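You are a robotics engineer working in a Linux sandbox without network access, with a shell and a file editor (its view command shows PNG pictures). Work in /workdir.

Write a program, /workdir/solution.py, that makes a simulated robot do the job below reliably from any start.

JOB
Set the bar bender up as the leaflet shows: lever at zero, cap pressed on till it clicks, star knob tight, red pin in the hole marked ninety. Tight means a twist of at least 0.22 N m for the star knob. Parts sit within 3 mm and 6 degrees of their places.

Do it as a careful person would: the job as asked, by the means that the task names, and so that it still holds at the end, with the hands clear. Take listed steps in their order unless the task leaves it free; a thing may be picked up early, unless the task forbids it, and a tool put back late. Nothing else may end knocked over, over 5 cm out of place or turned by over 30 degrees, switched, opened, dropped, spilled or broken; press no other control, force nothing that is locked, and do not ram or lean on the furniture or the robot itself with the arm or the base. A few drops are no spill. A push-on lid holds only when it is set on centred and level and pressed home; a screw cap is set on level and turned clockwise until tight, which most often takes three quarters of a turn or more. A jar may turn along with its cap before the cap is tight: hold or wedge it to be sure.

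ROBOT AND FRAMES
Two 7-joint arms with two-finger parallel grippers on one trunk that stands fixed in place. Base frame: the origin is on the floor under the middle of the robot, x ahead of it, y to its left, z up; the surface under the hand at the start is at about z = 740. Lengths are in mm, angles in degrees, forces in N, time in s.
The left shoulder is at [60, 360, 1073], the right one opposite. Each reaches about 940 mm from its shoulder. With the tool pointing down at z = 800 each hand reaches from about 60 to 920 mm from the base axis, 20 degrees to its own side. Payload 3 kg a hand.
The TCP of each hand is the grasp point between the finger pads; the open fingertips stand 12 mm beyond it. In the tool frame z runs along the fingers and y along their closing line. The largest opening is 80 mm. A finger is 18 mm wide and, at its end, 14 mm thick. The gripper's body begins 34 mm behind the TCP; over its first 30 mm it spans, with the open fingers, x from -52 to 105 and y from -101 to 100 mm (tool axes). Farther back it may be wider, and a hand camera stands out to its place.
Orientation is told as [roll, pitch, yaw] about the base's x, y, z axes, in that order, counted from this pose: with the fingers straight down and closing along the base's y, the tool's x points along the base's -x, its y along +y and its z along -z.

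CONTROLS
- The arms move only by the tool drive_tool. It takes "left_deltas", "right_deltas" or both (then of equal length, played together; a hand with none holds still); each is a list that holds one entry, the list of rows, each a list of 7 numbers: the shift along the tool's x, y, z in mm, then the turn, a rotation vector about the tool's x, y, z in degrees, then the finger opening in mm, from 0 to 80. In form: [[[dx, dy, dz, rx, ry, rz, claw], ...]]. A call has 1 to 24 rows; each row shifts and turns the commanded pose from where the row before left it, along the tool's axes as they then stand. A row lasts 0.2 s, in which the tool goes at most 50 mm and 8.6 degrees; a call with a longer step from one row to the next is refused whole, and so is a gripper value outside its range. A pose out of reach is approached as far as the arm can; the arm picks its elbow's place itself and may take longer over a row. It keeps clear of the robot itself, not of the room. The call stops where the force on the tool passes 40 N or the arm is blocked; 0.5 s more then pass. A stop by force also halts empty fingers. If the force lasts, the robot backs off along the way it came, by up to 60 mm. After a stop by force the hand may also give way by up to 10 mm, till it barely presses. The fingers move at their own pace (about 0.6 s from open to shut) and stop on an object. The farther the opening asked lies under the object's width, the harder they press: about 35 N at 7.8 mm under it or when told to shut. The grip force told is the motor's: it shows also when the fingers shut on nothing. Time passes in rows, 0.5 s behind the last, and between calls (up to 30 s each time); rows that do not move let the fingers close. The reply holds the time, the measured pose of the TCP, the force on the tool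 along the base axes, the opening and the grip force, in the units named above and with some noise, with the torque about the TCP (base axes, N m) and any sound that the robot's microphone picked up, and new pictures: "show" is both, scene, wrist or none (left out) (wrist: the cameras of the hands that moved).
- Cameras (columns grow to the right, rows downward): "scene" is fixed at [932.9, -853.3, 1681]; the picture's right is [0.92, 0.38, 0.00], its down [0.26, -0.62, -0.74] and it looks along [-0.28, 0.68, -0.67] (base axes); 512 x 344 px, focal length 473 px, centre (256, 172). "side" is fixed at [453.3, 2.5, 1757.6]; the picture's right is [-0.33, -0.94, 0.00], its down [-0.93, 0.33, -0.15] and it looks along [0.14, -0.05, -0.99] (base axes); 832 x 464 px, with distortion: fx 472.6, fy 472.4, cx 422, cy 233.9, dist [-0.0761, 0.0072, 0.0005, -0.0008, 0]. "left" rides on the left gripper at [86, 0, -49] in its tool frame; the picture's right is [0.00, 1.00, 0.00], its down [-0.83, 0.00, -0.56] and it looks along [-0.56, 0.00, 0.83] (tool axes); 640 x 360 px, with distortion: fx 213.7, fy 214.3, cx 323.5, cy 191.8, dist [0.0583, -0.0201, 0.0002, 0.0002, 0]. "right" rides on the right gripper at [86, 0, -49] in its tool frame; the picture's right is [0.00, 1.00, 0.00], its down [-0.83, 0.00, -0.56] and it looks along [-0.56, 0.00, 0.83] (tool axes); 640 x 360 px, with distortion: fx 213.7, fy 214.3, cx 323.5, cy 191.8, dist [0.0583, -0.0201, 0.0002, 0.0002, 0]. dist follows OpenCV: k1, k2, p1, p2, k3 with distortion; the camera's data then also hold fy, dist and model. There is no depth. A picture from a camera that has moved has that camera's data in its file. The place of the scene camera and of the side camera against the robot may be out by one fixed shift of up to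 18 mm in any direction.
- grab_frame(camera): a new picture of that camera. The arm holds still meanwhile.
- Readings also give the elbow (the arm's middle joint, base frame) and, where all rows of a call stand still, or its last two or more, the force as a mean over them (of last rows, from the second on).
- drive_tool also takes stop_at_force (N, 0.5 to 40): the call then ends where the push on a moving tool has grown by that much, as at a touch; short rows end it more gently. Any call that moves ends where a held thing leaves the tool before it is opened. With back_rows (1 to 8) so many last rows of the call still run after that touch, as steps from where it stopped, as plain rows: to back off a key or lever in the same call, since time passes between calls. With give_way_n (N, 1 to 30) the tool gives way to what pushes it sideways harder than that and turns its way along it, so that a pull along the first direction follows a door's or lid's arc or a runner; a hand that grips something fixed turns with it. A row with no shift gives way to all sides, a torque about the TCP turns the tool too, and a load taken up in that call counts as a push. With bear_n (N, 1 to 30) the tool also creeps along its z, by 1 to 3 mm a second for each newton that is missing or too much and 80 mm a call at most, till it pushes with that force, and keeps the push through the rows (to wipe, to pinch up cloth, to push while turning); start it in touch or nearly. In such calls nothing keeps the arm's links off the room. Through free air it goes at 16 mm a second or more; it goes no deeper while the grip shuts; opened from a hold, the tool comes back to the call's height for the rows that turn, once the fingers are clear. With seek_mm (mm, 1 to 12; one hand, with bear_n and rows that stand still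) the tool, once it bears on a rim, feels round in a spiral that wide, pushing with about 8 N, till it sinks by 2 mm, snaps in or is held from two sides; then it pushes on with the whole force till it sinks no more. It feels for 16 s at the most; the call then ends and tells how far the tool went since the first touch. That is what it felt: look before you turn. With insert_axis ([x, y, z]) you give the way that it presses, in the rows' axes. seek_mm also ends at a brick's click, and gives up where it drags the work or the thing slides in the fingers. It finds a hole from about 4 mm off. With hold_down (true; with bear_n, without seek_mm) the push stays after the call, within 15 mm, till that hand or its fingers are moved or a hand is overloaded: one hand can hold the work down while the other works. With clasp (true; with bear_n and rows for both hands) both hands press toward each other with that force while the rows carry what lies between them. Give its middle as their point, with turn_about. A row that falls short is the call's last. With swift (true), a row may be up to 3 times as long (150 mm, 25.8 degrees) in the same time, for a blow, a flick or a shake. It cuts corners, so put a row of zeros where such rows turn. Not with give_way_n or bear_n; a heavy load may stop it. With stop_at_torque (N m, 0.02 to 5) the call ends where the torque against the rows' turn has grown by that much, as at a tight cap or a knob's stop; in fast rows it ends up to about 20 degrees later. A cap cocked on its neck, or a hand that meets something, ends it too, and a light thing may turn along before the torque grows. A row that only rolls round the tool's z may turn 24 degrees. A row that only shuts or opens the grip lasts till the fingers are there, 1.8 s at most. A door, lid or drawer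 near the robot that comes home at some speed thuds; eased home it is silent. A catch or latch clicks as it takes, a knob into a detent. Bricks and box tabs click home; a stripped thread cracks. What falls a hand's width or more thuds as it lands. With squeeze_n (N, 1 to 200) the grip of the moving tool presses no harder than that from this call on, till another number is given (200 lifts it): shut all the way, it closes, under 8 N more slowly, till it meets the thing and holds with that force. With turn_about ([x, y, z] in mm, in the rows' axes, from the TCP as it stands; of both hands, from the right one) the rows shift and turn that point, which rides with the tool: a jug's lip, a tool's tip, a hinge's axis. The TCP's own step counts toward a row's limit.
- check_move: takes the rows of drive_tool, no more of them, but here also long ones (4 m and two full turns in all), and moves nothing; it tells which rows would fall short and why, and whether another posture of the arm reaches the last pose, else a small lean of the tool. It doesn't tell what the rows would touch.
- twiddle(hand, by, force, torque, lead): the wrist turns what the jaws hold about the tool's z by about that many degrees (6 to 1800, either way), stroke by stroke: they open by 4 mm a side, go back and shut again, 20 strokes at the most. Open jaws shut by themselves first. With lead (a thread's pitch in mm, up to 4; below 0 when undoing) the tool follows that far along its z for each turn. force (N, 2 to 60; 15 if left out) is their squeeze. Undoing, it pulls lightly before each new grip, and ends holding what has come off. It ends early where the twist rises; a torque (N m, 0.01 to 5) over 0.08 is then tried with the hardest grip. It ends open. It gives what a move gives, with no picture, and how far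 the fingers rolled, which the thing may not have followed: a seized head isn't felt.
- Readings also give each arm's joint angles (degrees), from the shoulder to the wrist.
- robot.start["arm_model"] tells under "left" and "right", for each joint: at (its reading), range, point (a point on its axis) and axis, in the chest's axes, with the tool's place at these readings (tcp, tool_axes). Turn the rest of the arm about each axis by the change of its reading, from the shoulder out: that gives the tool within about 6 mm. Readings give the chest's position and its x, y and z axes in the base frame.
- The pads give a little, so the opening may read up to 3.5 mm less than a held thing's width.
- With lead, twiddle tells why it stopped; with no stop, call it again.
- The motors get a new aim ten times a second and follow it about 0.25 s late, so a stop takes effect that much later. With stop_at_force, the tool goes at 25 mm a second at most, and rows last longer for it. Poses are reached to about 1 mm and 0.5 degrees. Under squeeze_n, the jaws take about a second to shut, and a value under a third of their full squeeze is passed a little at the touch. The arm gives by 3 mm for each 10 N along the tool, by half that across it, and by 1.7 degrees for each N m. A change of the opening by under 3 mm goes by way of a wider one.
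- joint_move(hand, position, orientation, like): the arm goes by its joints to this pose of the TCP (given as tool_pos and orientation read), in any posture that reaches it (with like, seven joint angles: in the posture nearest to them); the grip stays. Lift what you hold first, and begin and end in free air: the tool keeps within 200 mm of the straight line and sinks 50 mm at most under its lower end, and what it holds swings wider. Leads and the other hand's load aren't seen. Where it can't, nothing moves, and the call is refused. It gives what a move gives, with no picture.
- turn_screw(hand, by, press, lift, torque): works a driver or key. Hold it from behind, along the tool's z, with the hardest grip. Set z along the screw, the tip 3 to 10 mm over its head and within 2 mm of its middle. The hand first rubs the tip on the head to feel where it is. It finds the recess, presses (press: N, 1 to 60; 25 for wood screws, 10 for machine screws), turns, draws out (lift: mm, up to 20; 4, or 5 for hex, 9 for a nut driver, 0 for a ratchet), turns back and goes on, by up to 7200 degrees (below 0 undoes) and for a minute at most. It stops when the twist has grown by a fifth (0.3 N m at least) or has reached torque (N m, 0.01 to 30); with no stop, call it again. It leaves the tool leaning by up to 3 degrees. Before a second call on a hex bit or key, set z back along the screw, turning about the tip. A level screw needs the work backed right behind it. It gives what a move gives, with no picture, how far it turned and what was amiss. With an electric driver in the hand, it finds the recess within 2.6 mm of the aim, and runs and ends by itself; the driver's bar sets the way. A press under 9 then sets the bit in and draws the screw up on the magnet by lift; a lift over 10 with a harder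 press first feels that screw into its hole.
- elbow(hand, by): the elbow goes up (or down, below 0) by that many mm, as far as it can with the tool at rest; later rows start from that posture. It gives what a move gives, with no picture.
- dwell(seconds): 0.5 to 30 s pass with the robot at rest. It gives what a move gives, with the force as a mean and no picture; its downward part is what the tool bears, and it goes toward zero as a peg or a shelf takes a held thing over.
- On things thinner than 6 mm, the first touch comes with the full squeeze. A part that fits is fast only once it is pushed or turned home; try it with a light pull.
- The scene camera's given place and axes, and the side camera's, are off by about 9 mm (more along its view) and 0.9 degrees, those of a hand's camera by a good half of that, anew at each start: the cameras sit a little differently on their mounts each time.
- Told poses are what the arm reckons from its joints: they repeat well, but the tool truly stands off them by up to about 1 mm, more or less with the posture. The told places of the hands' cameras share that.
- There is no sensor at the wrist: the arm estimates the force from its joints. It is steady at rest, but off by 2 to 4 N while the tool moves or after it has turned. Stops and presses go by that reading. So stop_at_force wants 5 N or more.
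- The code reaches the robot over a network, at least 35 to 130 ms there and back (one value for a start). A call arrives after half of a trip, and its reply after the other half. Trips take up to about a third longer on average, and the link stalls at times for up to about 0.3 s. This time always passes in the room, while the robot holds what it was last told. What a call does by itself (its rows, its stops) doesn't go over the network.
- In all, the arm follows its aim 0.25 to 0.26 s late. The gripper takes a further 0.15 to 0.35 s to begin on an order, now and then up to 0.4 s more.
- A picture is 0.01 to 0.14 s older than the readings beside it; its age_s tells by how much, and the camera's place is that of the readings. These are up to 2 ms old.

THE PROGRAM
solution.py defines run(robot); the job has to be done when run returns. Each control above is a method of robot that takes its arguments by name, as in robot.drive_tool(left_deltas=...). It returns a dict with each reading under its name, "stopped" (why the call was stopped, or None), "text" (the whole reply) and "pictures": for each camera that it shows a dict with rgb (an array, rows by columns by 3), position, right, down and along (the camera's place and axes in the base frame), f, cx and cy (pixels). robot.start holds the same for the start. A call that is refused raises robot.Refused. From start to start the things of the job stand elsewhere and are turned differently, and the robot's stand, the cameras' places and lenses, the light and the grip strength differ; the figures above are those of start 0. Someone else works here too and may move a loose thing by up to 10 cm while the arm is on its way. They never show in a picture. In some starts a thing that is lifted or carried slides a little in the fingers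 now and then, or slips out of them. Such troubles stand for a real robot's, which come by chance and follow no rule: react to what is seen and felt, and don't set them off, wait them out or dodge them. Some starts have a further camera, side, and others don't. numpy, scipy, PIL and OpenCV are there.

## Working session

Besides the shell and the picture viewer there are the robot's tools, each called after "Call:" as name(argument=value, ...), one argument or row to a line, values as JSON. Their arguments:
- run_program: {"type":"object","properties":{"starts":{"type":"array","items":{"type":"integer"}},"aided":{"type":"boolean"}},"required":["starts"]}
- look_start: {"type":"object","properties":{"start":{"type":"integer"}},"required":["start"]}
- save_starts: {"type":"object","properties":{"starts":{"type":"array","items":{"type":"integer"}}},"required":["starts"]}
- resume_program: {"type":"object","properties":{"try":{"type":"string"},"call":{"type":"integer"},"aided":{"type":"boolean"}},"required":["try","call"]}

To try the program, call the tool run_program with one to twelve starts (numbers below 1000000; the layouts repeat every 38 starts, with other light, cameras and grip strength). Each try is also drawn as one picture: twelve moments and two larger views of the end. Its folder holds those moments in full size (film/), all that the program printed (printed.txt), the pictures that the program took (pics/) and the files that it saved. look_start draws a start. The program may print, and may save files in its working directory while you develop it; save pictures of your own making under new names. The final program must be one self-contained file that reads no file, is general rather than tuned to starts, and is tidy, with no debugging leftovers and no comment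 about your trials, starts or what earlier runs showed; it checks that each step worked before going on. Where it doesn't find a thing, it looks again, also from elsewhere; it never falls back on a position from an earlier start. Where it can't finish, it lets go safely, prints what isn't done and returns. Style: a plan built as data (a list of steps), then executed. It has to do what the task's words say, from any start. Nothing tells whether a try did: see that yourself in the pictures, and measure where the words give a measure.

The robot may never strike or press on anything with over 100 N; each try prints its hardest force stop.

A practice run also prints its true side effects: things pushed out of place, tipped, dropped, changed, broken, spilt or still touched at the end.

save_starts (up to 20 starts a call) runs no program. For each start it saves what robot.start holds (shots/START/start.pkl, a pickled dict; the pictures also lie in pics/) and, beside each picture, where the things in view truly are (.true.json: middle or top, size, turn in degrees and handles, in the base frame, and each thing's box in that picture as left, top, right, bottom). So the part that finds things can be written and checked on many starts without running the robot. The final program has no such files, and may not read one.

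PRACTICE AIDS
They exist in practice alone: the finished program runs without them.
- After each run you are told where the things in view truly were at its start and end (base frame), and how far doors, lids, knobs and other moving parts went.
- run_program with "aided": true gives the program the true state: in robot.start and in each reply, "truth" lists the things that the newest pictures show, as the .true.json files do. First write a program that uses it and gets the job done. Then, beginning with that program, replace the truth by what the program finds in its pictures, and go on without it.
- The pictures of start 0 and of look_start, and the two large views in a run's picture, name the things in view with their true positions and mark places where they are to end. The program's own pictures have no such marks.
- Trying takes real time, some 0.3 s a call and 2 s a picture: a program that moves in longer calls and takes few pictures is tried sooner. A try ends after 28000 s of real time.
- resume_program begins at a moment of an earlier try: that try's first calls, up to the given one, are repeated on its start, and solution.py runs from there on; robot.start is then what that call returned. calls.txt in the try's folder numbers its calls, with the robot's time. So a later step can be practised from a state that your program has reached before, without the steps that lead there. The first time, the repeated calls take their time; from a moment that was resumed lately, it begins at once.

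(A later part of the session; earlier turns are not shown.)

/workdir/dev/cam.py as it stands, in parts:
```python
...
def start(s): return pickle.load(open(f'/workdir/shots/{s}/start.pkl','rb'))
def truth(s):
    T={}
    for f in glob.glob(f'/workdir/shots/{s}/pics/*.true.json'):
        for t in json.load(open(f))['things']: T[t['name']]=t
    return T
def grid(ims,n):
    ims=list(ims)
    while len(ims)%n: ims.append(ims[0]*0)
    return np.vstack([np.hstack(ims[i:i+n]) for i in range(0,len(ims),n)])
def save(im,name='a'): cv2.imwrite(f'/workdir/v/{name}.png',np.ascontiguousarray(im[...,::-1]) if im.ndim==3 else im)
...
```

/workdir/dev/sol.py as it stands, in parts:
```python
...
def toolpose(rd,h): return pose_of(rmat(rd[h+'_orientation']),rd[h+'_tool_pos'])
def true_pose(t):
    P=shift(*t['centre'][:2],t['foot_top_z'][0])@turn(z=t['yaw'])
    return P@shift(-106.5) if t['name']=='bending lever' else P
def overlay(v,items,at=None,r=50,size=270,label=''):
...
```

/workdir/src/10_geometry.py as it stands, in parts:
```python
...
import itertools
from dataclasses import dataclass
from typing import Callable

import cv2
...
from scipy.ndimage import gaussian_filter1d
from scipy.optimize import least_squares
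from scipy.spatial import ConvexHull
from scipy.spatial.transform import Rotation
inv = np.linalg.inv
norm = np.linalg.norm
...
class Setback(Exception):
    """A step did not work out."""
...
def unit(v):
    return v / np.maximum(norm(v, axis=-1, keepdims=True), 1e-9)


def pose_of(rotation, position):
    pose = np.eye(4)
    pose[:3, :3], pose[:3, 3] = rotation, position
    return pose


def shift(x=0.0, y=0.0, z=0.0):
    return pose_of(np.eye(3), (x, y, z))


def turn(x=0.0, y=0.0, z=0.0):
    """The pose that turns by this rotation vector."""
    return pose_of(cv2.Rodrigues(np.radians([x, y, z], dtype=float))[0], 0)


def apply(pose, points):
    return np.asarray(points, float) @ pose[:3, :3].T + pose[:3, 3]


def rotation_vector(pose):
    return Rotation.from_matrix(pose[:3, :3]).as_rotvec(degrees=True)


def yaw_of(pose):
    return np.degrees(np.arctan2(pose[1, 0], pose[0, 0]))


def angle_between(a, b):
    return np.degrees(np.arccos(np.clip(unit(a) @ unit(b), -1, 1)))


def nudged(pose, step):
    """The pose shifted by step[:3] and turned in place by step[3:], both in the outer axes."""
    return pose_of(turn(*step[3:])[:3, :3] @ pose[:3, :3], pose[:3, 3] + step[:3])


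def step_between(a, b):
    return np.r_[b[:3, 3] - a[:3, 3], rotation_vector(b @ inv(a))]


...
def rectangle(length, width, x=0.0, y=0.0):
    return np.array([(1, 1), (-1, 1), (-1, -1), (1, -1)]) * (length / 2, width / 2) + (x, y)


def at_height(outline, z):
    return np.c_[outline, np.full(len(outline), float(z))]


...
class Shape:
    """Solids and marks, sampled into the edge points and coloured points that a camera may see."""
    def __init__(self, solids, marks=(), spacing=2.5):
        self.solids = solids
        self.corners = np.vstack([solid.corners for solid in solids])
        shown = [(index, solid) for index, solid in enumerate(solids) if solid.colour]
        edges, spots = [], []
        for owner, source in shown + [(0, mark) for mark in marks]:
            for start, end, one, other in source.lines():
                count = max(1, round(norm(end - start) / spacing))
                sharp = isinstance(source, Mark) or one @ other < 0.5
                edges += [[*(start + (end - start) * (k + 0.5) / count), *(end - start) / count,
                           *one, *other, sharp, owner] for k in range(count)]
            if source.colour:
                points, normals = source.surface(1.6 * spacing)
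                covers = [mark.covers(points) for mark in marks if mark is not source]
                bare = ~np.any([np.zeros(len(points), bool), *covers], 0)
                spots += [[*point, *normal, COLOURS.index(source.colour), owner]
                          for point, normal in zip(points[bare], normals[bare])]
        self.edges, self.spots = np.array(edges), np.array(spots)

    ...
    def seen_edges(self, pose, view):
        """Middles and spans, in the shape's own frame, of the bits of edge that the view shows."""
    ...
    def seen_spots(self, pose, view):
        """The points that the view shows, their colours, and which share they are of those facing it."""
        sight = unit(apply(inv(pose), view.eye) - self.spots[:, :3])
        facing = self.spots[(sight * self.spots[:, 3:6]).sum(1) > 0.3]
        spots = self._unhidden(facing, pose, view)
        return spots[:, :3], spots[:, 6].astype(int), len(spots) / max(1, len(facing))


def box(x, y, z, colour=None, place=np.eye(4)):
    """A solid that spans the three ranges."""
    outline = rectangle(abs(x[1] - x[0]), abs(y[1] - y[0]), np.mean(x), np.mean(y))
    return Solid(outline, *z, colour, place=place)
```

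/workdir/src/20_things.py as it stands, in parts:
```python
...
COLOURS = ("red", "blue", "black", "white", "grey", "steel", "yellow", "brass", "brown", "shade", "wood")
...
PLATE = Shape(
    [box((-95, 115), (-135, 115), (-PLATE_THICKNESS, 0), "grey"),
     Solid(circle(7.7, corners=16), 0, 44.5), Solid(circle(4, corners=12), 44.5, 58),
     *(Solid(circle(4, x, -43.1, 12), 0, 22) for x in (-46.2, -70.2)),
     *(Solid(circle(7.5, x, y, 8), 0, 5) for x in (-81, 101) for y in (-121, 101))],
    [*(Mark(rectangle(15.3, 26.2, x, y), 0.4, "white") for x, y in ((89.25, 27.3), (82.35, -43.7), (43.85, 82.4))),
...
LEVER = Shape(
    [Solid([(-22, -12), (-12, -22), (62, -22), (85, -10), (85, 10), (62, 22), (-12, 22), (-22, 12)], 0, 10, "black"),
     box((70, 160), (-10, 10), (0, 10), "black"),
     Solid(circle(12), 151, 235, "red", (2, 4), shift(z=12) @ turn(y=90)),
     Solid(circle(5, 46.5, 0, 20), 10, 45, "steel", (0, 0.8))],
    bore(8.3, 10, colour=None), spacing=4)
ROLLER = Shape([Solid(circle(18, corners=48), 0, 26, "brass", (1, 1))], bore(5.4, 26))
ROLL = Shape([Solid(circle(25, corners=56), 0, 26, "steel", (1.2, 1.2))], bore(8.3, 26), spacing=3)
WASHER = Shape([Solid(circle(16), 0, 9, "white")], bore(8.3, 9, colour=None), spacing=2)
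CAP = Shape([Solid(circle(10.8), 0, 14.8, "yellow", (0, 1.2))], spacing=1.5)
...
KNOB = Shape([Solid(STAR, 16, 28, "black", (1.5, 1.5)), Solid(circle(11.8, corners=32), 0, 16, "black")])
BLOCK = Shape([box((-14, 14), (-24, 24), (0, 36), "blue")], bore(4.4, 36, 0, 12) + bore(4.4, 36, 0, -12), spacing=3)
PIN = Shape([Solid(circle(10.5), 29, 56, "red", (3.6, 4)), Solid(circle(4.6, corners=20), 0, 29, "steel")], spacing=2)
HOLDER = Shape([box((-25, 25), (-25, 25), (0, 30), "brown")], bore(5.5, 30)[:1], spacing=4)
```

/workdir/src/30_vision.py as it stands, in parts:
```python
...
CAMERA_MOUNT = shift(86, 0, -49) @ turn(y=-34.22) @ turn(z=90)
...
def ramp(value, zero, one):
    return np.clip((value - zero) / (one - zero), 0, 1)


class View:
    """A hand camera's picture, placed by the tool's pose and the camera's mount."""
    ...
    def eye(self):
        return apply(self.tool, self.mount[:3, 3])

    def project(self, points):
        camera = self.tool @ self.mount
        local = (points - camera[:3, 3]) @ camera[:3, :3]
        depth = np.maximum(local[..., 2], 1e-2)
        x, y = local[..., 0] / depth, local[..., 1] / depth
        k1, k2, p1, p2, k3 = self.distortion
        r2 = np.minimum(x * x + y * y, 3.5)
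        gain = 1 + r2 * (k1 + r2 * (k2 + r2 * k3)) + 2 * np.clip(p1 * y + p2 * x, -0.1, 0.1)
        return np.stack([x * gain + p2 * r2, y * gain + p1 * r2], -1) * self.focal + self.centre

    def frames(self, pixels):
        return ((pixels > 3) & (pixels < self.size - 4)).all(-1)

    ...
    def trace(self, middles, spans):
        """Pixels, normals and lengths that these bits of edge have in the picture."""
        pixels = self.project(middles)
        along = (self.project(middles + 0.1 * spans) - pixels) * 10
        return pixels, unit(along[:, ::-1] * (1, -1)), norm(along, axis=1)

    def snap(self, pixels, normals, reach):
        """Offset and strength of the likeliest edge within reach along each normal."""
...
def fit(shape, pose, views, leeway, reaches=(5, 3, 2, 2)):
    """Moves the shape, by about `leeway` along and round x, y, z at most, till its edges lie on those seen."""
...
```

View /workdir/v/a.png

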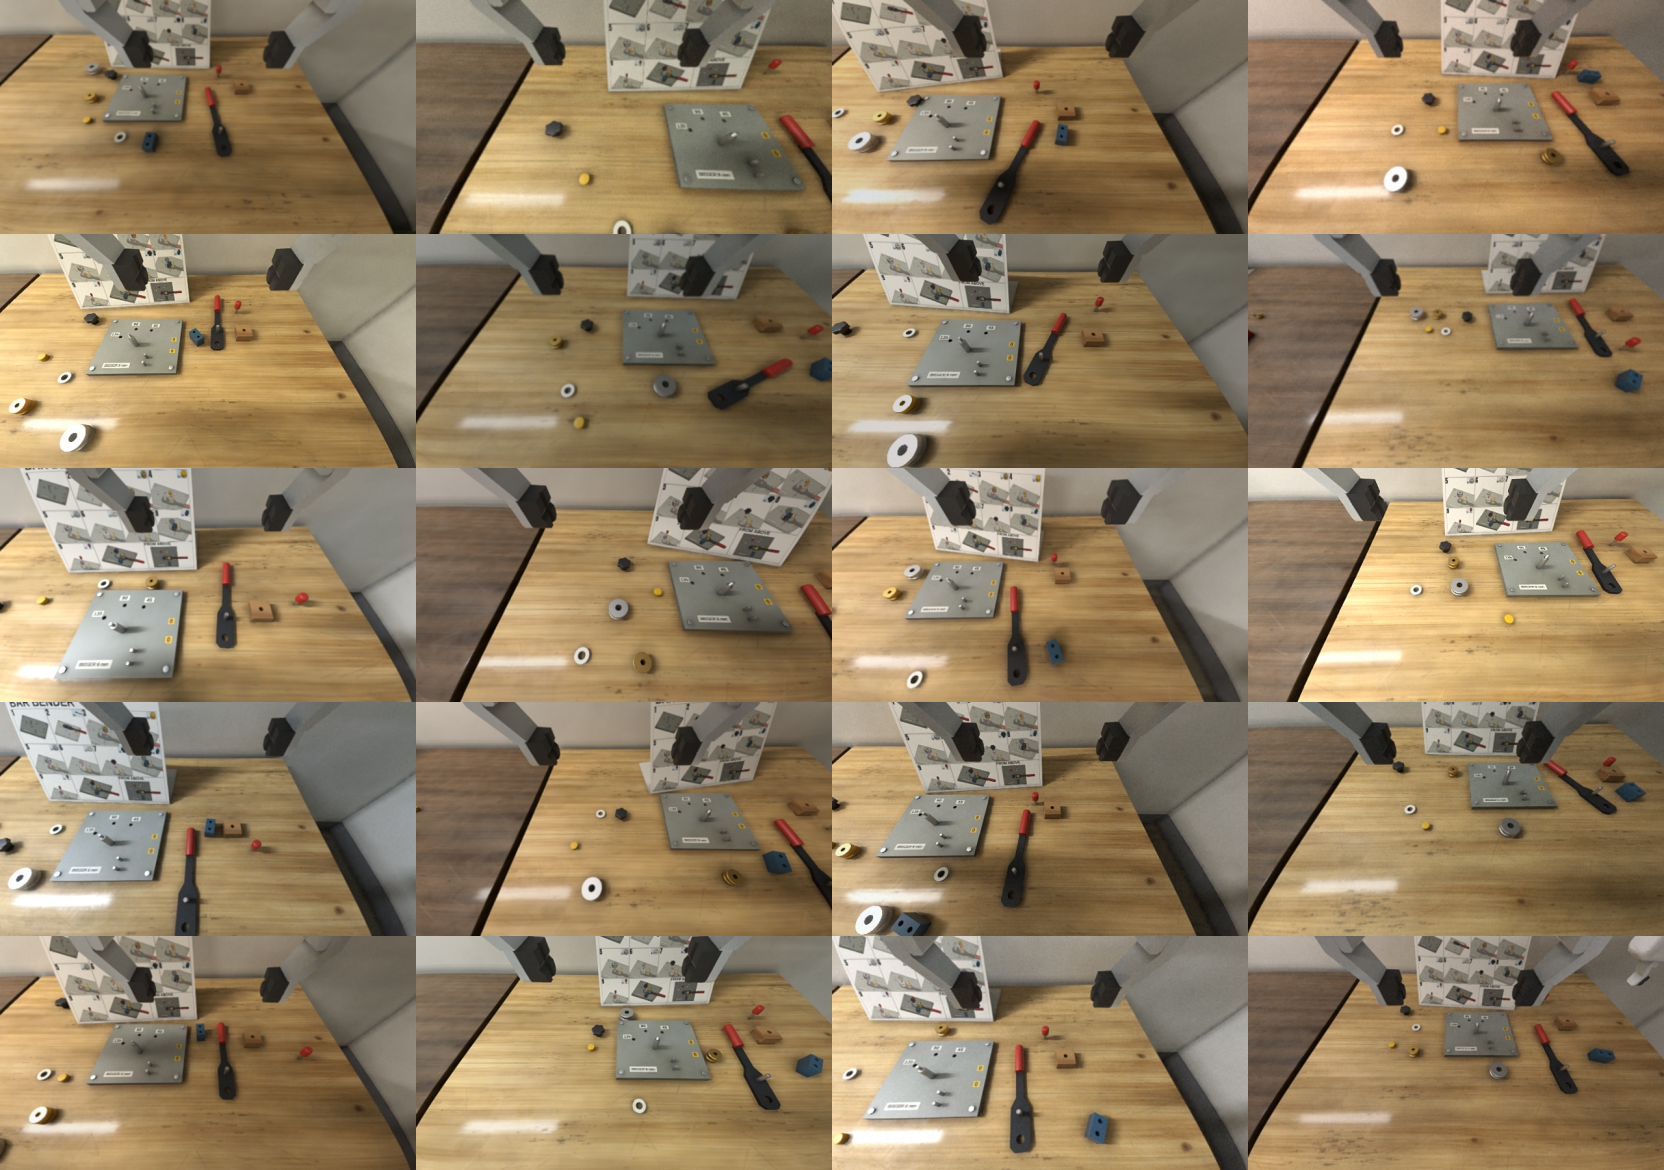

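```bash
cd /workdir/src; python3 - <<'E'
s=open('10_geometry.py').read()
s=s.replace("from dataclasses import dataclass\n","from dataclasses import dataclass\nfrom functools import cached_property\n").replace("from scipy.optimize import least_squares\n","")
s=s.replace('''                bare = ~np.any([np.zeros(len(points), bool), *covers], 0)
''','''                mirrors = (np.abs(normals[:, 2]) < 0.9) & (source.colour in ("steel", "brass"))
                bare = ~np.any([mirrors, *covers], 0)
''')
open('10_geometry.py','w').write(s)
s=open('30_vision.py').read()
s=s.replace('''    def project(self, points):''','''    @cached_property
    def colours(self):
        """How much each pixel has of each of COLOURS, judged against the wood; last, if it is free of the fingers."""
        red, green, blue = np.log(cv2.GaussianBlur(self.rgb, (0, 0), 0.8) + 8).transpose(2, 0, 1)
        light, warm, cold = green, red - green, blue - green
        wood = (np.abs(warm - 0.2) < 0.15) & (np.abs(cold + 0.5) < 0.23)
        if wood.sum() > 2000:
            light, warm, cold = (plane - np.median(plane[wood]) for plane in (light, warm, cold))
        else:
            light, warm, cold = light - np.median(light), warm - 0.2, cold + 0.42
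        neutral = ramp(cold, 0.12, 0.24) * ramp(warm, 0.0, -0.08) * ramp(warm, -0.38, -0.3)
        planes = {
            "red": ramp(warm, 0.2, 0.45),
            "blue": ramp(warm, -0.26, -0.36),
            "black": ramp(light, -0.25, -0.6) * ramp(cold, 0.05, 0.2) * ramp(warm, 0.15, 0) * ramp(warm, -0.4, -0.3),
            "white": neutral * ramp(light, -0.6, 0),
            "grey": neutral * ramp(light, -1.0, -0.6),
            "steel": neutral * ramp(light, -0.9, -0.5),
            "yellow": ramp(cold, -0.1, -0.3) * ramp(light, -0.8, -0.4) * ramp(warm, 0.3, 0.2),
            "brass": np.maximum(ramp(cold, 0.1, -0.1) * ramp(warm, 0.3, 0.2), ramp(self.rgb[..., 0], 215, 240)),
            "brown": ramp(warm, 0, 0.05) * ramp(warm, 0.3, 0.2) * ramp(cold, -0.25, -0.15),
            "shade": ramp(light, -0.1, -0.8),
            "wood": ramp(cold, 0.22, 0.12) * ramp(warm, 0.3, 0.2),
        }
        free = np.ones(light.shape, np.float32)
        for finger in self.fingers:
            cv2.fillConvexPoly(free, cv2.convexHull(self.project(apply(self.tool, finger.corners)).astype(np.int32)), 0)
        return np.array([planes[name] * free for name in COLOURS] + [free], np.float16)

    def sample(self, points, colours):
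        """How much of these colours lies at these points; nothing where they are out of sight."""
        pixels = self.project(points)
        column, row = np.moveaxis(np.clip(pixels.round(), 0, self.size - 1).astype(int), -1, 0)
        return self.colours[colours, row, column].astype(np.float32) * self.frames(pixels)

    def fineness(self, points):
        """Pixels to the millimetre at these points."""
        return self.focal[0] / norm(points - self.eye, axis=-1)

    def project(self, points):''')
s+='''def colour_score(amounts, colours):
    """The mean amount of the right colour, with every colour of the shape counted about alike."""
    weights = np.bincount(colours)[colours] ** -0.7
    return amounts @ weights / weights.sum()


def rate(shape, pose, views):
    """From 0 to 1: how well the pictures bear out that the shape stands so."""
    scores, weights = [0.0], [1e-3]
    for view in views:
        points, spans = shape.seen_edges(pose, view)
        spots, colours, share = shape.seen_spots(pose, view)
        if len(points) < 5 or len(spots) < 3:
            continue
        pixels, normals, lengths = view.trace(apply(pose, points), spans @ pose[:3, :3].T)
        fineness = view.fineness(apply(pose, points))
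        offsets, strengths = view.snap(pixels, normals, 2)
        support = ramp(strengths, 0.015, 0.06) * np.exp(-(offsets / (0.8 + 0.4 * fineness)) ** 2)
        colour = colour_score(view.sample(apply(pose, spots), colours), colours)
        scores.append(np.average(support, weights=lengths) * (0.2 + 0.8 * colour))
        weights.append(fineness.mean() * share ** 2)
    return np.average(scores, weights=weights)


# ---------------------------------------------------------------- finding things

CELL = 3.0
CHART_X, CHART_Y = np.arange(300, 1150, CELL), np.arange(-720, 720, CELL)
CHART = np.stack(np.meshgrid(CHART_X, CHART_Y, [0.0], indexing="ij"), -1)[:, :, 0].astype(np.float32)
ON_TABLE = (15, 15, 0.7, 0, 0, 10)


def chart(views, colour, z):
    """A map of a colour over the level plane at z, and of where that plane was seen."""
    points = CHART + z * Z
    amount, seen = np.zeros((2, *CHART.shape[:2]), np.float32)
    for view in views:
        found, free = view.sample(points, np.array([COLOURS.index(colour), -1])[:, None, None])
        weight = view.fineness(points) ** 4
        amount += weight * found
        seen += weight * free
    return amount / np.maximum(seen, 1e-9), (seen > 0).astype(np.float32)


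def peaks(scores, apart, count):
    """The cells of the highest separate peaks of a map."""
    size = 2 * int(apart / CELL) + 1
    cells = np.argwhere((scores >= cv2.dilate(scores, np.ones((size, size), np.uint8))) & (scores > 0.02))
    return [tuple(cell) for cell in cells[np.argsort(-scores[tuple(cells.T)])[:count]]]


def best_views(views, point, count):
    showing = [view for view in views if view.sample(point, -1)]
    return sorted(showing, key=lambda view: -view.fineness(point))[:count]


def find_fixture(fixture, views, z):
    """The rating and pose of a large thing, found by the pattern of colours that it leaves on the table."""
    charts = {colour: chart(views, colour, z) for colour in {colour for colour, _ in fixture.pattern}}
    half = 85
    scores = np.ones((len(fixture.yaws), *CHART.shape[:2]), np.float32)
    for score, yaw in zip(scores, fixture.yaws):
        for colour, patch in fixture.pattern:
            kernel = np.zeros((2 * half + 1, 2 * half + 1), np.float32)
            cells = apply(turn(z=yaw), at_height(patch, 0))[:, 1::-1] / CELL + half
            cv2.fillConvexPoly(kernel, cells.round().astype(np.int32), 1)
            amount, seen = charts[colour]
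            score *= 0.15 + 0.85 * cv2.filter2D(amount + 0.6 * (1 - seen), -1, kernel / kernel.sum())
    found = [(0.0, None)]
    for cell in peaks(scores.max(0), 40, 4):
        over_yaws = scores[(slice(None), *cell)]
        for yaw in np.array(fixture.yaws)[np.argsort(-over_yaws)[:4]]:
            pose = shift(*CHART[cell][:2], z) @ turn(z=yaw)
            pose = fit(fixture.shape, pose, views, (20, 20, 3, 0, 0, 5), (6, 5, 4, 3, 2))
            found.append((max(rate(fixture.shape, fit(fixture.shape, pose, [view], (9, 9, 5, 0, 0, 1)), [view])
                              * fixture.shape.seen_spots(pose, view)[2] ** 0.5 for view in views), pose))
    return max(found, key=lambda entry: entry[0])


def guesses(thing, rest, views, z, centre, radius):
    """Rough poses of a thing that rests in this way at height z, from the spots that have its telling colour."""
    cue = apply(rest.pose, rest.cue)
    amount, _ = chart(views, rest.colour, z + cue[2])
    blur = 0.6 * rest.size / CELL
    spots = cv2.GaussianBlur(amount, (0, 0), blur) - cv2.GaussianBlur(amount, (0, 0), 3 * blur)
    spots[norm(CHART[..., :2] - centre[:2], axis=2) > radius] = 0
    reach = np.linspace(-0.6, 0.6, 5) * rest.size
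    offsets = np.array(list(itertools.product(np.unique(np.r_[reach, rest.slide]), reach, [0.0])))
    for cell in peaks(spots, rest.size, 30):
        place = shift(*CHART[cell][:2], z)
        options = []
        for view, yaw in itertools.product(best_views(views, apply(place, cue * Z), 1), rest.yaws):
            pose = place @ turn(z=yaw) @ shift(*-cue[:2]) @ rest.pose
            points, colours, share = thing.shape.seen_spots(pose, view)
            if share > 0.3:
                moves = apply(turn(z=yaw), offsets)
                scores = colour_score(view.sample(apply(pose, points) + moves[:, None], colours), colours)
                scores = scores * share ** 0.2 - 0.001 * norm(moves, axis=1)
                options.append((scores.max(), shift(*moves[scores.argmax()]) @ pose))
        if options:
            yield max(options, key=lambda option: option[0])


def find_thing(thing, rests, views, z, centre=np.zeros(2), radius=np.inf):
    """Ratings and poses of the likeliest sightings of a thing at height z, the best first."""
    found = []
    for rest in rests:
        rough = sorted(guesses(thing, rest, views, z, centre, radius), key=lambda guess: -guess[0])
        for score, pose in rough[:8]:
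            if score > 0.3:
                near = best_views(views, apply(pose, rest.cue), 3)
                pose = fit(thing.shape, pose, near, ON_TABLE, (5, 4, 3, 2))
                found.append((rate(thing.shape, pose, near), pose))
    return sorted(found, key=lambda entry: -entry[0])


'''
open('30_vision.py','w').write(s)
s=open('20_things.py').read()
s=s.rstrip()+'''
LEAFLET_LEAN = turn(y=-63)
LEAFLET = Shape([box((0, 297), (-210, 210), (-0.4, 0), "grey", LEAFLET_LEAN)], spacing=12)


@dataclass
class Fixture:
    """A large thing that stays where it is, with the patches of colour that tell it from above."""
    name: str
    shape: Shape
    pattern: list
    yaws: range


BASE = Fixture("base plate", PLATE,
               [("grey", rectangle(200, 240, 10, -10)), *(("grey", rectangle(20, 230, x, -10)) for x in (-80, 100)),
                *(("wood", rectangle(14, 230, x, -10)) for x in (-112, 130)),
                *(("wood", rectangle(190, 14, 10, y)) for y in (-155, 135))], range(0, 360, 6))
SHEET = Fixture("leaflet", LEAFLET,
                [*(("grey", rectangle(40, 130, 24, y)) for y in (-135, 0, 135)), ("wood", rectangle(14, 410, -10)),
                 *(("wood", rectangle(20, 22, 8, y)) for y in (-232, 232))], range(-45, 46, 3))


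@dataclass
class Rest:
    """A way to lie on the table, and a spot of the thing, of this colour and radius, that shows then."""
    pose: np.ndarray
    cue: tuple
    colour: str
    size: float
    yaws: range = range(1)
    slide: tuple = ()


@dataclass(eq=False)
class Thing:
    name: str
    shape: Shape
    rests: list


UPRIGHT = np.eye(4)
THINGS = [
    Thing("bending lever", LEVER, [Rest(UPRIGHT, (193, 0, 14), "red", 12, range(0, 360, 4), tuple(range(-40, 41, 8)))]),
    Thing("counter roller", ROLLER, [Rest(UPRIGHT, (0, 0, 26), "shade", 5)]),
    Thing("retaining cap", CAP, [Rest(UPRIGHT, (0, 0, 8), "yellow", 11)]),
    Thing("forming roll", ROLL, [Rest(UPRIGHT, (0, 0, 26), "shade", 8)]),
    Thing("nylon washer", WASHER, [Rest(UPRIGHT, (0, 0, 7), "white", 16)]),
    Thing("star knob", KNOB, [Rest(UPRIGHT, (0, 0, 21), "black", 16, range(0, 60, 10))]),
    Thing("stop block", BLOCK, [Rest(UPRIGHT, (0, 0, 20), "blue", 16, range(0, 180, 10))]),
    Thing("angle pin", PIN, [Rest(UPRIGHT, (0, 0, 43), "red", 11)]),
    Thing("pin block", HOLDER, [Rest(UPRIGHT, (0, 0, 30), "shade", 5, range(0, 90, 10))]),
]


'''
open('20_things.py','w').write(s)
E
cd ../dev; cat > t4.py <<'E'
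from sol import *
ims=[]
for s in range(20):
    d=start(s);T=truth(s);t=time.time()
    vs=[View(d['pictures'][h],toolpose(d,h),CAMERA_MOUNT,80) for h in('left','right')]
    r,P=find_fixture(BASE,vs,756);o=f'{s} plate {r:.2f} {P[:3,3].round()} {yaw_of(P):.0f}'
    for v in vs: v.tool=P@inv(fit(PLATE,P,[v],(9,9,5,.5,.5,1)))@v.tool
    r,Q=find_fixture(SHEET,vs,P[2,3]-16);o+=f' leaf {r:.2f} {(Q@shift(96.5))[:3,3].round()} {yaw_of(Q):.0f} {time.time()-t:.1f}s |';t=time.time()
    for th in THINGS:
        F=find_thing(th,th.rests,vs,P[2,3]-16)
        if th.name not in T: continue
        tp=true_pose(T[th.name]);g=[f[0] for f in F if norm((f[1]-tp)[:2,3])<20];b=[f[0] for f in F if norm((f[1]-tp)[:2,3])>=20]
        g,b=max(g+[0]),max(b+[0]);o+=f' {th.name.split()[1][:6]} {g*100:.0f}/{b*100:.0f}'+('!' if b>=g else '')
    print(o,f'{time.time()-t:.1f}s');ims.append(overlay(vs[s%2],[(PLATE,P),(LEAFLET,Q)],size=416))
save(grid(ims,4))
E
python3 t4.py
```

```text
0 plate 0.84 [697. -24. 758.] -0 leaf 0.60 [969. -45. 743.] -1 7.5s | lever 73/14 roller 73/28 cap 73/31 roll 75/40 washer 0/28! knob 52/36 block 59/11 pin 70/48 3.9s
1 plate 0.79 [651.  79. 750.] -0 leaf 0.53 [928. 151. 736.] 1 7.7s | lever 73/10 roller 69/35 cap 69/19 roll 0/29! washer 0/29! knob 66/53 block 82/11 pin 67/38 block 64/13 4.1s
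2 plate 0.42 [723. -86. 754.] -178 leaf 0.65 [973.  42. 740.] 13 9.2s | lever 62/0 roller 54/29 cap 24/32! roll 67/38 washer 0/33! knob 44/28 block 39/10 pin 71/30 block 59/16 7.4s
3 plate 0.72 [656.  26. 756.] -1 leaf 0.58 [916. -21. 743.] -6 10.4s | lever 58/10 roller 0/27! cap 51/0 roll 0/37! washer 0/28! knob 0/39! block 47/0 pin 71/34 block 60/14 6.6s
4 plate 0.44 [725.  11. 760.] -179 leaf 0.73 [1000.  100.  746.] 7 8.2s | lever 74/11 roller 73/34 cap 68/21 roll 68/43 washer 0/32! knob 59/32 block 69/25 pin 84/35 block 75/15 5.8s
5 plate 0.43 [769.  13. 757.] 180 leaf 0.49 [1043.  -85.  745.] -3 9.4s | lever 64/6 roller 0/24! cap 63/27 roll 62/36 washer 0/43! knob 36/28 block 55/14 pin 57/17 block 44/16 4.7s
6 plate 0.46 [680.  59. 758.] -177 leaf 0.62 [927. 199. 746.] -2 12.7s | lever 76/13 roller 52/28 cap 68/23 roll 0/38! washer 0/39! knob 45/30 block 79/0 pin 0/81! block 0/68! 5.9s
7 plate 0.70 [758.  26. 748.] 1 leaf 0.70 [1057.  -64.  734.] 1 11.6s | lever 58/12 roller 0/24! cap 49/29 roll 0/40! washer 0/33! knob 0/34! block 53/0 pin 66/32 block 59/17 4.1s
8 plate 0.82 [654. -30. 754.] 6 leaf 0.58 [941.  41. 739.] 8 10.6s | lever 0/72! roller 70/21 cap 0/55! roll 0/73! washer 0/26! knob 0/64! block 0/42! pin 0/86! block 0/53! 4.1s
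9 plate 0.72 [705.  27. 750.] -2 leaf 0.65 [964. -41. 725.] -17 7.7s | lever 82/11 roller 62/16 cap 72/19 roll 65/25 washer 0/27! knob 51/40 block 55/10 pin 80/54 block 0/16! 3.0s
10 plate 0.82 [650. -22. 760.] -1 leaf 0.69 [ 903. -101.  745.] -10 6.3s | lever 74/0 roller 72/22 cap 91/26 roll 71/37 washer 0/33! knob 0/28! block 64/0 pin 79/35 block 75/15 3.7s
11 plate 0.48 [779. 112. 755.] -180 leaf 0.56 [1035.  225.  743.] 3 6.0s | lever 69/16 roller 88/32 cap 30/28 roll 80/31 washer 0/31! knob 36/41! block 83/13 pin 80/26 block 64/15 3.2s
12 plate 0.69 [657. 131. 755.] -3 leaf 0.63 [918. 187. 737.] -5 5.5s | lever 55/0 roller 0/25! cap 50/34 roll 41/15 washer 0/30! knob 0/34! block 20/11 pin 0/59! block 50/19 2.2s
13 plate 0.79 [761.  29. 753.] -0 leaf 0.50 [1017.  -11.  739.] 9 5.2s | lever 87/12 roller 80/23 cap 78/27 roll 60/31 washer 0/26! knob 52/32 block 69/18 pin 86/36 block 60/19 2.5s
14 plate 0.81 [705. -68. 750.] 0 leaf 0.61 [ 957. -169.  734.] 5 5.1s | lever 82/12 roller 72/26 cap 69/23 roll 75/34 washer 0/29! knob 65/41 block 28/19 pin 84/32 block 72/17 4.4s
15 plate 0.72 [750.  75. 754.] 1 leaf 0.60 [1027.  155.  741.] -1 4.9s | lever 67/11 roller 69/26 cap 70/31 roll 73/35 washer 0/30! knob 0/39! block 32/11 pin 62/34 block 78/33 3.6s
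16 plate 0.80 [660. -71. 752.] -4 leaf 0.54 [905. -38. 728.] 1 5.0s | lever 75/14 roller 0/22! cap 74/0 roll 0/38! washer 0/28! knob 0/51! block 68/16 pin 0/83! block 0/69! 2.9s
17 plate 0.85 [656.  70. 758.] -4 leaf 0.65 [962.  22. 744.] -3 4.9s | lever 75/0 roller 81/21 cap 65/0 roll 0/70! washer 0/39! knob 0/31! block 0/73! pin 0/85! block 0/80! 3.0s
18 plate 0.41 [720.  60. 749.] -180 leaf 0.66 [1009.  175.  735.] -0 5.0s | lever 72/11 roller 74/19 cap 46/28 roll 72/25 washer 0/29! knob 0/34! block 86/0 pin 77/37 block 58/21 3.5s
19 plate 0.80 [662. -29. 741.] -0 leaf 0.75 [918.  -8. 725.] -5 6.9s | lever 78/15 roller 74/37 cap 72/37 roll 70/24 washer 0/32! knob 0/30! block 75/0 pin 60/39 block 78/15 4.3s
```

```bash
cd /workdir/src; python3 - <<'E'
s=open('30_vision.py').read()
a=s.index('CELL = 3.0')
s=s[:a]+'''ON_TABLE = (15, 15, 0.7, 0, 0, 10)


class Chart:
    """A grid over a part of the table."""

    def __init__(self, x=(300, 1100), y=(-720, 720), cell=3.0):
        grid = np.meshgrid(np.arange(*x, cell), np.arange(*y, cell), [0.0], indexing="ij")
        self.points, self.cell = np.stack(grid, -1)[:, :, 0], cell
        self.wanted = np.ones(self.points.shape[:2], bool)

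    def paint(self, views, colour, z):
        """How much of a colour the level plane at z has in each cell, and which cells were seen."""
        points = self.points + z * Z
        amount, seen = np.zeros((2, *self.wanted.shape), np.float32)
        for view in views:
            found, free = view.sample(points, np.array([COLOURS.index(colour), -1])[:, None, None])
            weight = view.fineness(points) ** 6
            amount += weight * found
            seen += weight * free
        return amount / np.maximum(seen, 1e-9), seen > 0

    def peaks(self, scores, apart, count):
        """The cells of the highest separate peaks."""
        size = 2 * int(apart / self.cell) + 1
        highest = scores >= cv2.dilate(scores, np.ones((size, size), np.uint8))
        cells = np.argwhere(highest & self.wanted & (scores > 0.02))
        return [tuple(cell) for cell in cells[np.argsort(-scores[tuple(cells.T)])[:count]]]


def best_views(views, point, count):
    showing = [view for view in views if view.sample(point, -1)]
    return sorted(showing, key=lambda view: -view.fineness(point))[:count]


def best_of(rated):
    return max(rated, key=lambda entry: entry[0], default=(0.0, None))


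def fit_nearby(shape, pose, view):
    """The best rating and pose that fits from several starts round a rough pose reach in one view."""
    found = []
    for x, y in itertools.product((0, -7, 7), repeat=2):
        fitted = fit(shape, shift(x, y) @ pose, [view], (15, 15, 8, 0.7, 0.7, 4), (7, 5, 3, 2))
        found.append((rate(shape, fitted, [view]) * shape.seen_spots(fitted, view)[2] ** 0.25, fitted))
    return best_of(found)


def find_fixture(fixture, view, z):
    """The rating and pose of a large thing, found by the pattern of colours that it makes on the table."""
    chart, half = Chart(cell=4), 64
    painted = {colour: chart.paint([view], colour, z) for colour in {colour for colour, _ in fixture.pattern}}
    scores = np.ones((len(fixture.yaws), *chart.wanted.shape), np.float32)
    for score, yaw in zip(scores, fixture.yaws):
        for colour, patch in fixture.pattern:
            kernel = np.zeros((2 * half + 1, 2 * half + 1), np.float32)
            cells = apply(turn(z=yaw), at_height(patch - fixture.middle, 0))[:, 1::-1] / chart.cell + half
            cv2.fillConvexPoly(kernel, cells.round().astype(np.int32), 1)
            amount, seen = painted[colour]
            score *= 0.15 + 0.85 * cv2.filter2D(np.where(seen, amount, 0.6), -1, kernel / kernel.sum())
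    found = []
    for cell, flip in itertools.product(chart.peaks(scores.max(0), 40, 2), fixture.flips):
        yaw = fixture.yaws[scores[(slice(None), *cell)].argmax()] + flip
        pose = shift(*chart.points[cell][:2], z) @ turn(z=yaw) @ inv(shift(*fixture.middle))
        found.append(fit_nearby(fixture.shape, pose, view))
    return best_of(found)


def guesses(shape, rest, views, chart, z):
    """Yields scored rough poses of a shape that rests in this way, from the spots of its telling colour."""
    cue = apply(rest.pose, rest.cue)
    amount, _ = chart.paint(views, rest.colour, z + cue[2])
    blur = 0.6 * rest.size / chart.cell
    spots = cv2.GaussianBlur(amount, (0, 0), blur) - cv2.GaussianBlur(amount, (0, 0), 2 * blur)
    reach = np.linspace(-0.6, 0.6, 7) * rest.size
    offsets = np.array(list(itertools.product(rest.slide or reach, reach, [0.0])))
    for cell in chart.peaks(spots, rest.size, 40):
        place = shift(*chart.points[cell][:2], z)
        options = []
        for view, yaw in itertools.product(best_views(views, apply(place, cue * Z), 2), rest.yaws):
            pose = place @ turn(z=yaw) @ shift(*-cue[:2]) @ rest.pose
            points, colours, share = shape.seen_spots(pose, view)
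            if share > 0.3:
                moves = apply(turn(z=yaw), offsets)
                scores = colour_score(view.sample(apply(pose, points) + moves[:, None], colours), colours)
                scores = scores * share ** 0.2 - 0.001 * norm(moves, axis=1)
                options.append((scores.max(), shift(*moves[scores.argmax()]) @ pose))
        yield best_of(options)


def find_shape(shape, rests, views, chart, z):
    """Ratings and poses of the likeliest sightings of a shape that rests at height z."""
    found = []
    for rest in rests:
        rough = sorted(guesses(shape, rest, views, chart, z), key=lambda guess: -guess[0])
        for score, pose in rough[:12]:
            if score > 0.3:
                near = best_views(views, apply(pose, rest.cue), 3)
                pose = fit(shape, pose, near, ON_TABLE, (6, 4, 3, 2))
                found.append((rate(shape, pose, near), pose))
    return found


'''
open('30_vision.py','w').write(s)
s=open('20_things.py').read()
s=s.replace('''    yaws: range


BASE''','''    yaws: range
    middle: tuple = (0, 0)
    flips: tuple = (0,)


BASE''').replace("range(0, 360, 6))","\n               range(-90, 90, 4), (10, -10), (0, 180))").replace("135))], \n","135))],\n").replace("(-112, 130)","(-108, 128)").replace("(-155, 135)","(-150, 130)").replace('''for x in (-80, 100)),
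''','''for x in (-85, 105)),
                *(("grey", rectangle(190, 20, 10, y)) for y in (-125, 105)),
''')
open('20_things.py','w').write(s)
E
cat > 40_arm.py <<'E'
# ---------------------------------------------------------------- the arms

FINGERS_DOWN = turn(y=180)
FINGERTIP = 12.0
WIDE_OPEN = 80.0
FULL_STRETCH = 719.0
SMALLEST_SHIFT = 0.05


def tool_pose(position, yaw=0.0, lean=0.0):
    """Fingers down, turned by `yaw`; a positive lean raises the camera's side and points the fingers away from it."""
    return shift(*position) @ turn(z=yaw) @ turn(y=-lean) @ FINGERS_DOWN


class Link:
    """Calls the robot and keeps its newest readings."""

    def __init__(self, robot):
        self.robot = robot
        self.readings = dict(robot.start)

    def call(self, control, **arguments):
        try:
            reply = getattr(self.robot, control)(**arguments)
        except self.robot.Refused as refusal:
            raise Setback(f"{control} was refused: {refusal}") from refusal
        self.readings.update(reply)
        return reply


class Arm:
    """One arm with its gripper and camera. Its poses are the told ones plus the calibrated offset."""

    def __init__(self, link, side):
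        self.link, self.side = link, side
        self.outward = 1 if side == "left" else -1
        start = link.robot.start
        chest = pose_of(np.transpose(start["chest axes"]), start["chest position"])
        self.shoulder = apply(chest, start["arm_model"][side]["point"][0])
        self.mount, self.offset = CAMERA_MOUNT, np.zeros(3)
        self.aim, self.claw = self.pose, WIDE_OPEN
        self.hold = None

    def reading(self, name):
        return np.array(self.link.readings[f"{self.side}_{name}"], float)

    @property
    def pose(self):
        rotation = Rotation.from_euler("xyz", self.reading("orientation"), degrees=True).as_matrix()
        return pose_of(rotation, self.reading("tool_pos") + self.offset) @ FINGERS_DOWN

    @property
    def opening(self):
        return float(self.reading("gripper_width"))

    def posture(self, pose):
        """For a pose of the tool: the wrist's place, the reach to spare, and the last joint's angle off its middle."""
        outward = unit((pose[:3, 3] - 207 * pose[:3, 2] - self.shoulder) * (1, 1, 0))
        forearm = unit(outward - 0.25 * Z)
        ahead = unit(forearm - pose[:3, 2] * (forearm @ pose[:3, 2]))
        wrist = pose[:3, 3] - 207 * pose[:3, 2] - 88 * ahead
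        roll = np.degrees(np.arctan2(-ahead @ pose[:3, 1], -ahead @ pose[:3, 0])) + 45 * self.outward
        return wrist, FULL_STRETCH - norm(wrist - self.shoulder), (roll + 180) % 360 - 180

    def reaches(self, pose):
        _, spare, roll = self.posture(pose)
        return spare > 4 and abs(roll) < 154

    def between(self, start, goal, shares):
        """Poses on the way from start to goal, turning the way round that the last joint allows."""
        swing = turn(*unit(np.cross(start[:3, 2], goal[:3, 2])) * angle_between(start[:3, 2], goal[:3, 2]))
        spin = yaw_of(inv(start) @ inv(swing) @ goal)
        spin += 360 * round((self.posture(start)[2] - self.posture(goal)[2] - spin) / 360)
        step = np.r_[goal[:3, 3] - start[:3, 3], rotation_vector(swing)]
        return [nudged(start, step * share) @ turn(z=spin * share) for share in shares]

    def track(self, start, goal, pace, ease=True):
        """The poses, one for each row, that lead to the goal at `pace` mm a row at most."""
        probe = self.between(start, goal, (0, 0.1))
        step = 10 * step_between(*probe)
        rows = max(norm(step[:3]) / pace, norm(step[3:]) / 7.5, 1)
        shares = np.linspace(0, 1, int(np.ceil(rows * (1.35 if ease else 1))) + 1)[1:]
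        if ease:
            shares -= 0.33 * np.sin(2 * np.pi * shares) / (2 * np.pi)
        return self.between(start, goal, shares)

    def rows(self, poses):
        steps = [inv(before) @ after for before, after in zip([self.aim, *poses], poses)]
        return [[*map(float, np.r_[step[:3, 3], rotation_vector(step)].round(4)), float(self.claw)] for step in steps]

    def drive(self, poses, **options):
        """Goes through the poses, a row for each, and returns the last reply."""
        for first in range(0, len(poses), 24):
            stretch = poses[first:first + 24]
            reply = self.link.call("drive_tool", **{f"{self.side}_deltas": [self.rows(stretch)]}, **options)
            self.aim = stretch[-1]
            miss = step_between(self.aim, self.pose)
            if reply["stopped"] or "bear_n" in options or norm(miss[:3]) > 12 or norm(miss[3:]) > 3:
                self.aim = self.pose
                break
        return reply

    def move(self, *goals, pace=45.0):
        """Moves through free air by way of the goals."""
        poses = [self.aim]
        for goal in goals:
            poses += self.track(poses[-1], goal, pace)
        reply = self.drive(poses[1:])
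        miss = step_between(goals[-1], self.pose)
        if reply["stopped"] or norm(miss[:3]) > 3.5 or norm(miss[3:]) > 1.5:
            self.aim = self.pose
            raise Setback(f"the {self.side} hand fell short by {norm(miss[:3]):.0f} mm ({reply['stopped']})")

    def pause(self, rows=1, **options):
        return self.drive([self.aim] * rows, **options)

    def set_claw(self, opening, **options):
        self.claw = float(np.clip(opening, 0, WIDE_OPEN))
        return self.pause(2, **options)

    def look(self):
        """A view from the hand's camera, taken once the arm has come to rest."""
        for _ in range(3):
            before = self.pose
            self.pause()
            if norm(step_between(before, self.pose)) < 0.35:
                break
        return self.view_of(self.link.call("grab_frame", camera=self.side))

    def view_of(self, reply):
        return View(reply["pictures"][self.side], self.pose, self.mount, self.opening)


E
cd ../dev; cat > t4.py <<'E'
from sol import *
for s in range(20):
    d=start(s);T=truth(s);t=time.time();o=str(s)
    vs=[View(d['pictures'][h],toolpose(d,h),CAMERA_MOUNT,80) for h in('left','right')]
    for v in vs:
        r,P=find_fixture(BASE,v,756);o+=f' P {r:.2f} {P[:3,3].round()} {yaw_of(P):.0f}'
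    for v in vs:
        r,Q=find_fixture(SHEET,v,740);o+=f' L {r:.2f} {(Q@shift(96.5))[:3,3].round()} {yaw_of(Q):.0f}'
    print(o,f'{time.time()-t:.1f}s')
E
python3 t4.py
```

```text
0 P 0.86 [697. -24. 758.] -0 P 0.63 [703. -20. 751.] 0 L 0.67 [969. -50. 739.] -2 L 0.75 [966. -45. 743.] -1 10.0s
1 P 0.80 [651.  80. 752.] -1 P 0.76 [656.  76. 752.] -0 L 0.75 [925. 154. 737.] 1 L 0.64 [929. 148. 739.] 1 10.1s
2 P 0.74 [702. -66. 754.] -0 P 0.73 [699. -75. 763.] 0 L 0.78 [975.  33. 740.] 11 L 0.71 [972.  26. 747.] 12 9.7s
3 P 0.73 [660.  26. 755.] 0 P 0.65 [653.  28. 755.] 0 L 0.71 [919. -14. 742.] -4 L 0.69 [912. -14. 740.] -4 10.6s
4 P 0.74 [710.  24. 752.] 0 P 0.80 [702.  30. 761.] 0 L 0.84 [1000.   91.  742.] 6 L 0.69 [997.  97. 747.] 7 9.6s
5 P 0.71 [749.  32. 756.] -0 P 0.58 [751.  32. 757.] -0 L 0.66 [1044.  -86.  739.] -3 L 0.64 [1045.  -86.  743.] -3 9.6s
6 P 0.78 [659.  75. 755.] 0 P 0.85 [661.  80. 761.] -1 L 0.78 [942. 193. 734.] -4 L 0.70 [936. 191. 745.] -4 8.9s
7 P 0.60 [754.  27. 749.] -0 P 0.73 [763.  28. 746.] -0 L 0.48 [1042.  -66.  739.] -0 L 0.80 [1053.  -73.  739.] -1 8.5s
8 P 0.81 [649. -20. 756.] 0 P 0.72 [658. -26. 748.] -0 L 0.72 [942.  19. 741.] 1 L 0.82 [947.  11. 733.] 1 8.8s
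9 P 0.77 [697.  34. 757.] -0 P 0.65 [711.  26. 751.] -1 L 0.77 [949. -24. 739.] -16 L 0.76 [955. -35. 745.] -15 7.8s
10 P 0.86 [653. -24. 758.] -0 P 0.74 [643. -23. 762.] -0 L 0.79 [ 906. -100.  740.] -10 L 0.79 [898. -96. 744.] -9 9.0s
11 P 0.84 [756. 136. 760.] 0 P 0.86 [755. 131. 757.] -0 L 0.71 [1032.  230.  747.] 3 L 0.70 [1034.  223.  740.] 3 9.2s
12 P 0.58 [644. 129. 753.] -0 P 0.62 [663. 131. 754.] 0 L 0.71 [899. 200. 740.] -2 L 0.84 [913. 198. 742.] -2 8.8s
13 P 0.82 [752.  32. 755.] -0 P 0.72 [761.  27. 754.] 0 L 0.67 [1009.  -12.  736.] 9 L 0.66 [1014.  -16.  744.] 9 8.4s
14 P 0.84 [700. -61. 757.] 1 P 0.80 [703. -73. 755.] -0 L 0.64 [ 956. -166.  734.] 5 L 0.77 [ 951. -177.  739.] 5 8.8s
15 P 0.77 [747.  75. 756.] 0 P 0.73 [755.  79. 751.] 0 L 0.74 [1024.  153.  742.] -2 L 0.73 [1034.  156.  732.] -2 6.6s
16 P 0.84 [666. -69. 751.] 0 P 0.79 [658. -71. 749.] -0 L 0.76 [901. -18. 736.] 4 L 0.69 [892. -24. 736.] 4 7.2s
17 P 0.86 [652.  79. 768.] -0 P 0.84 [658.  79. 747.] -0 L 0.78 [977.  57. 739.] 2 L 0.85 [962.  52. 732.] 1 7.7s
18 P 0.72 [705.  81. 752.] -0 P 0.63 [701.  82. 746.] 1 L 0.80 [1014.  176.  740.] -1 L 0.74 [1003.  174.  735.] -0 7.5s
19 P 0.78 [653. -25. 748.] -0 P 0.88 [661. -31. 744.] -0 L 0.84 [908.  -2. 732.] -4 L 0.74 [914. -10. 726.] -4 13.2s
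```

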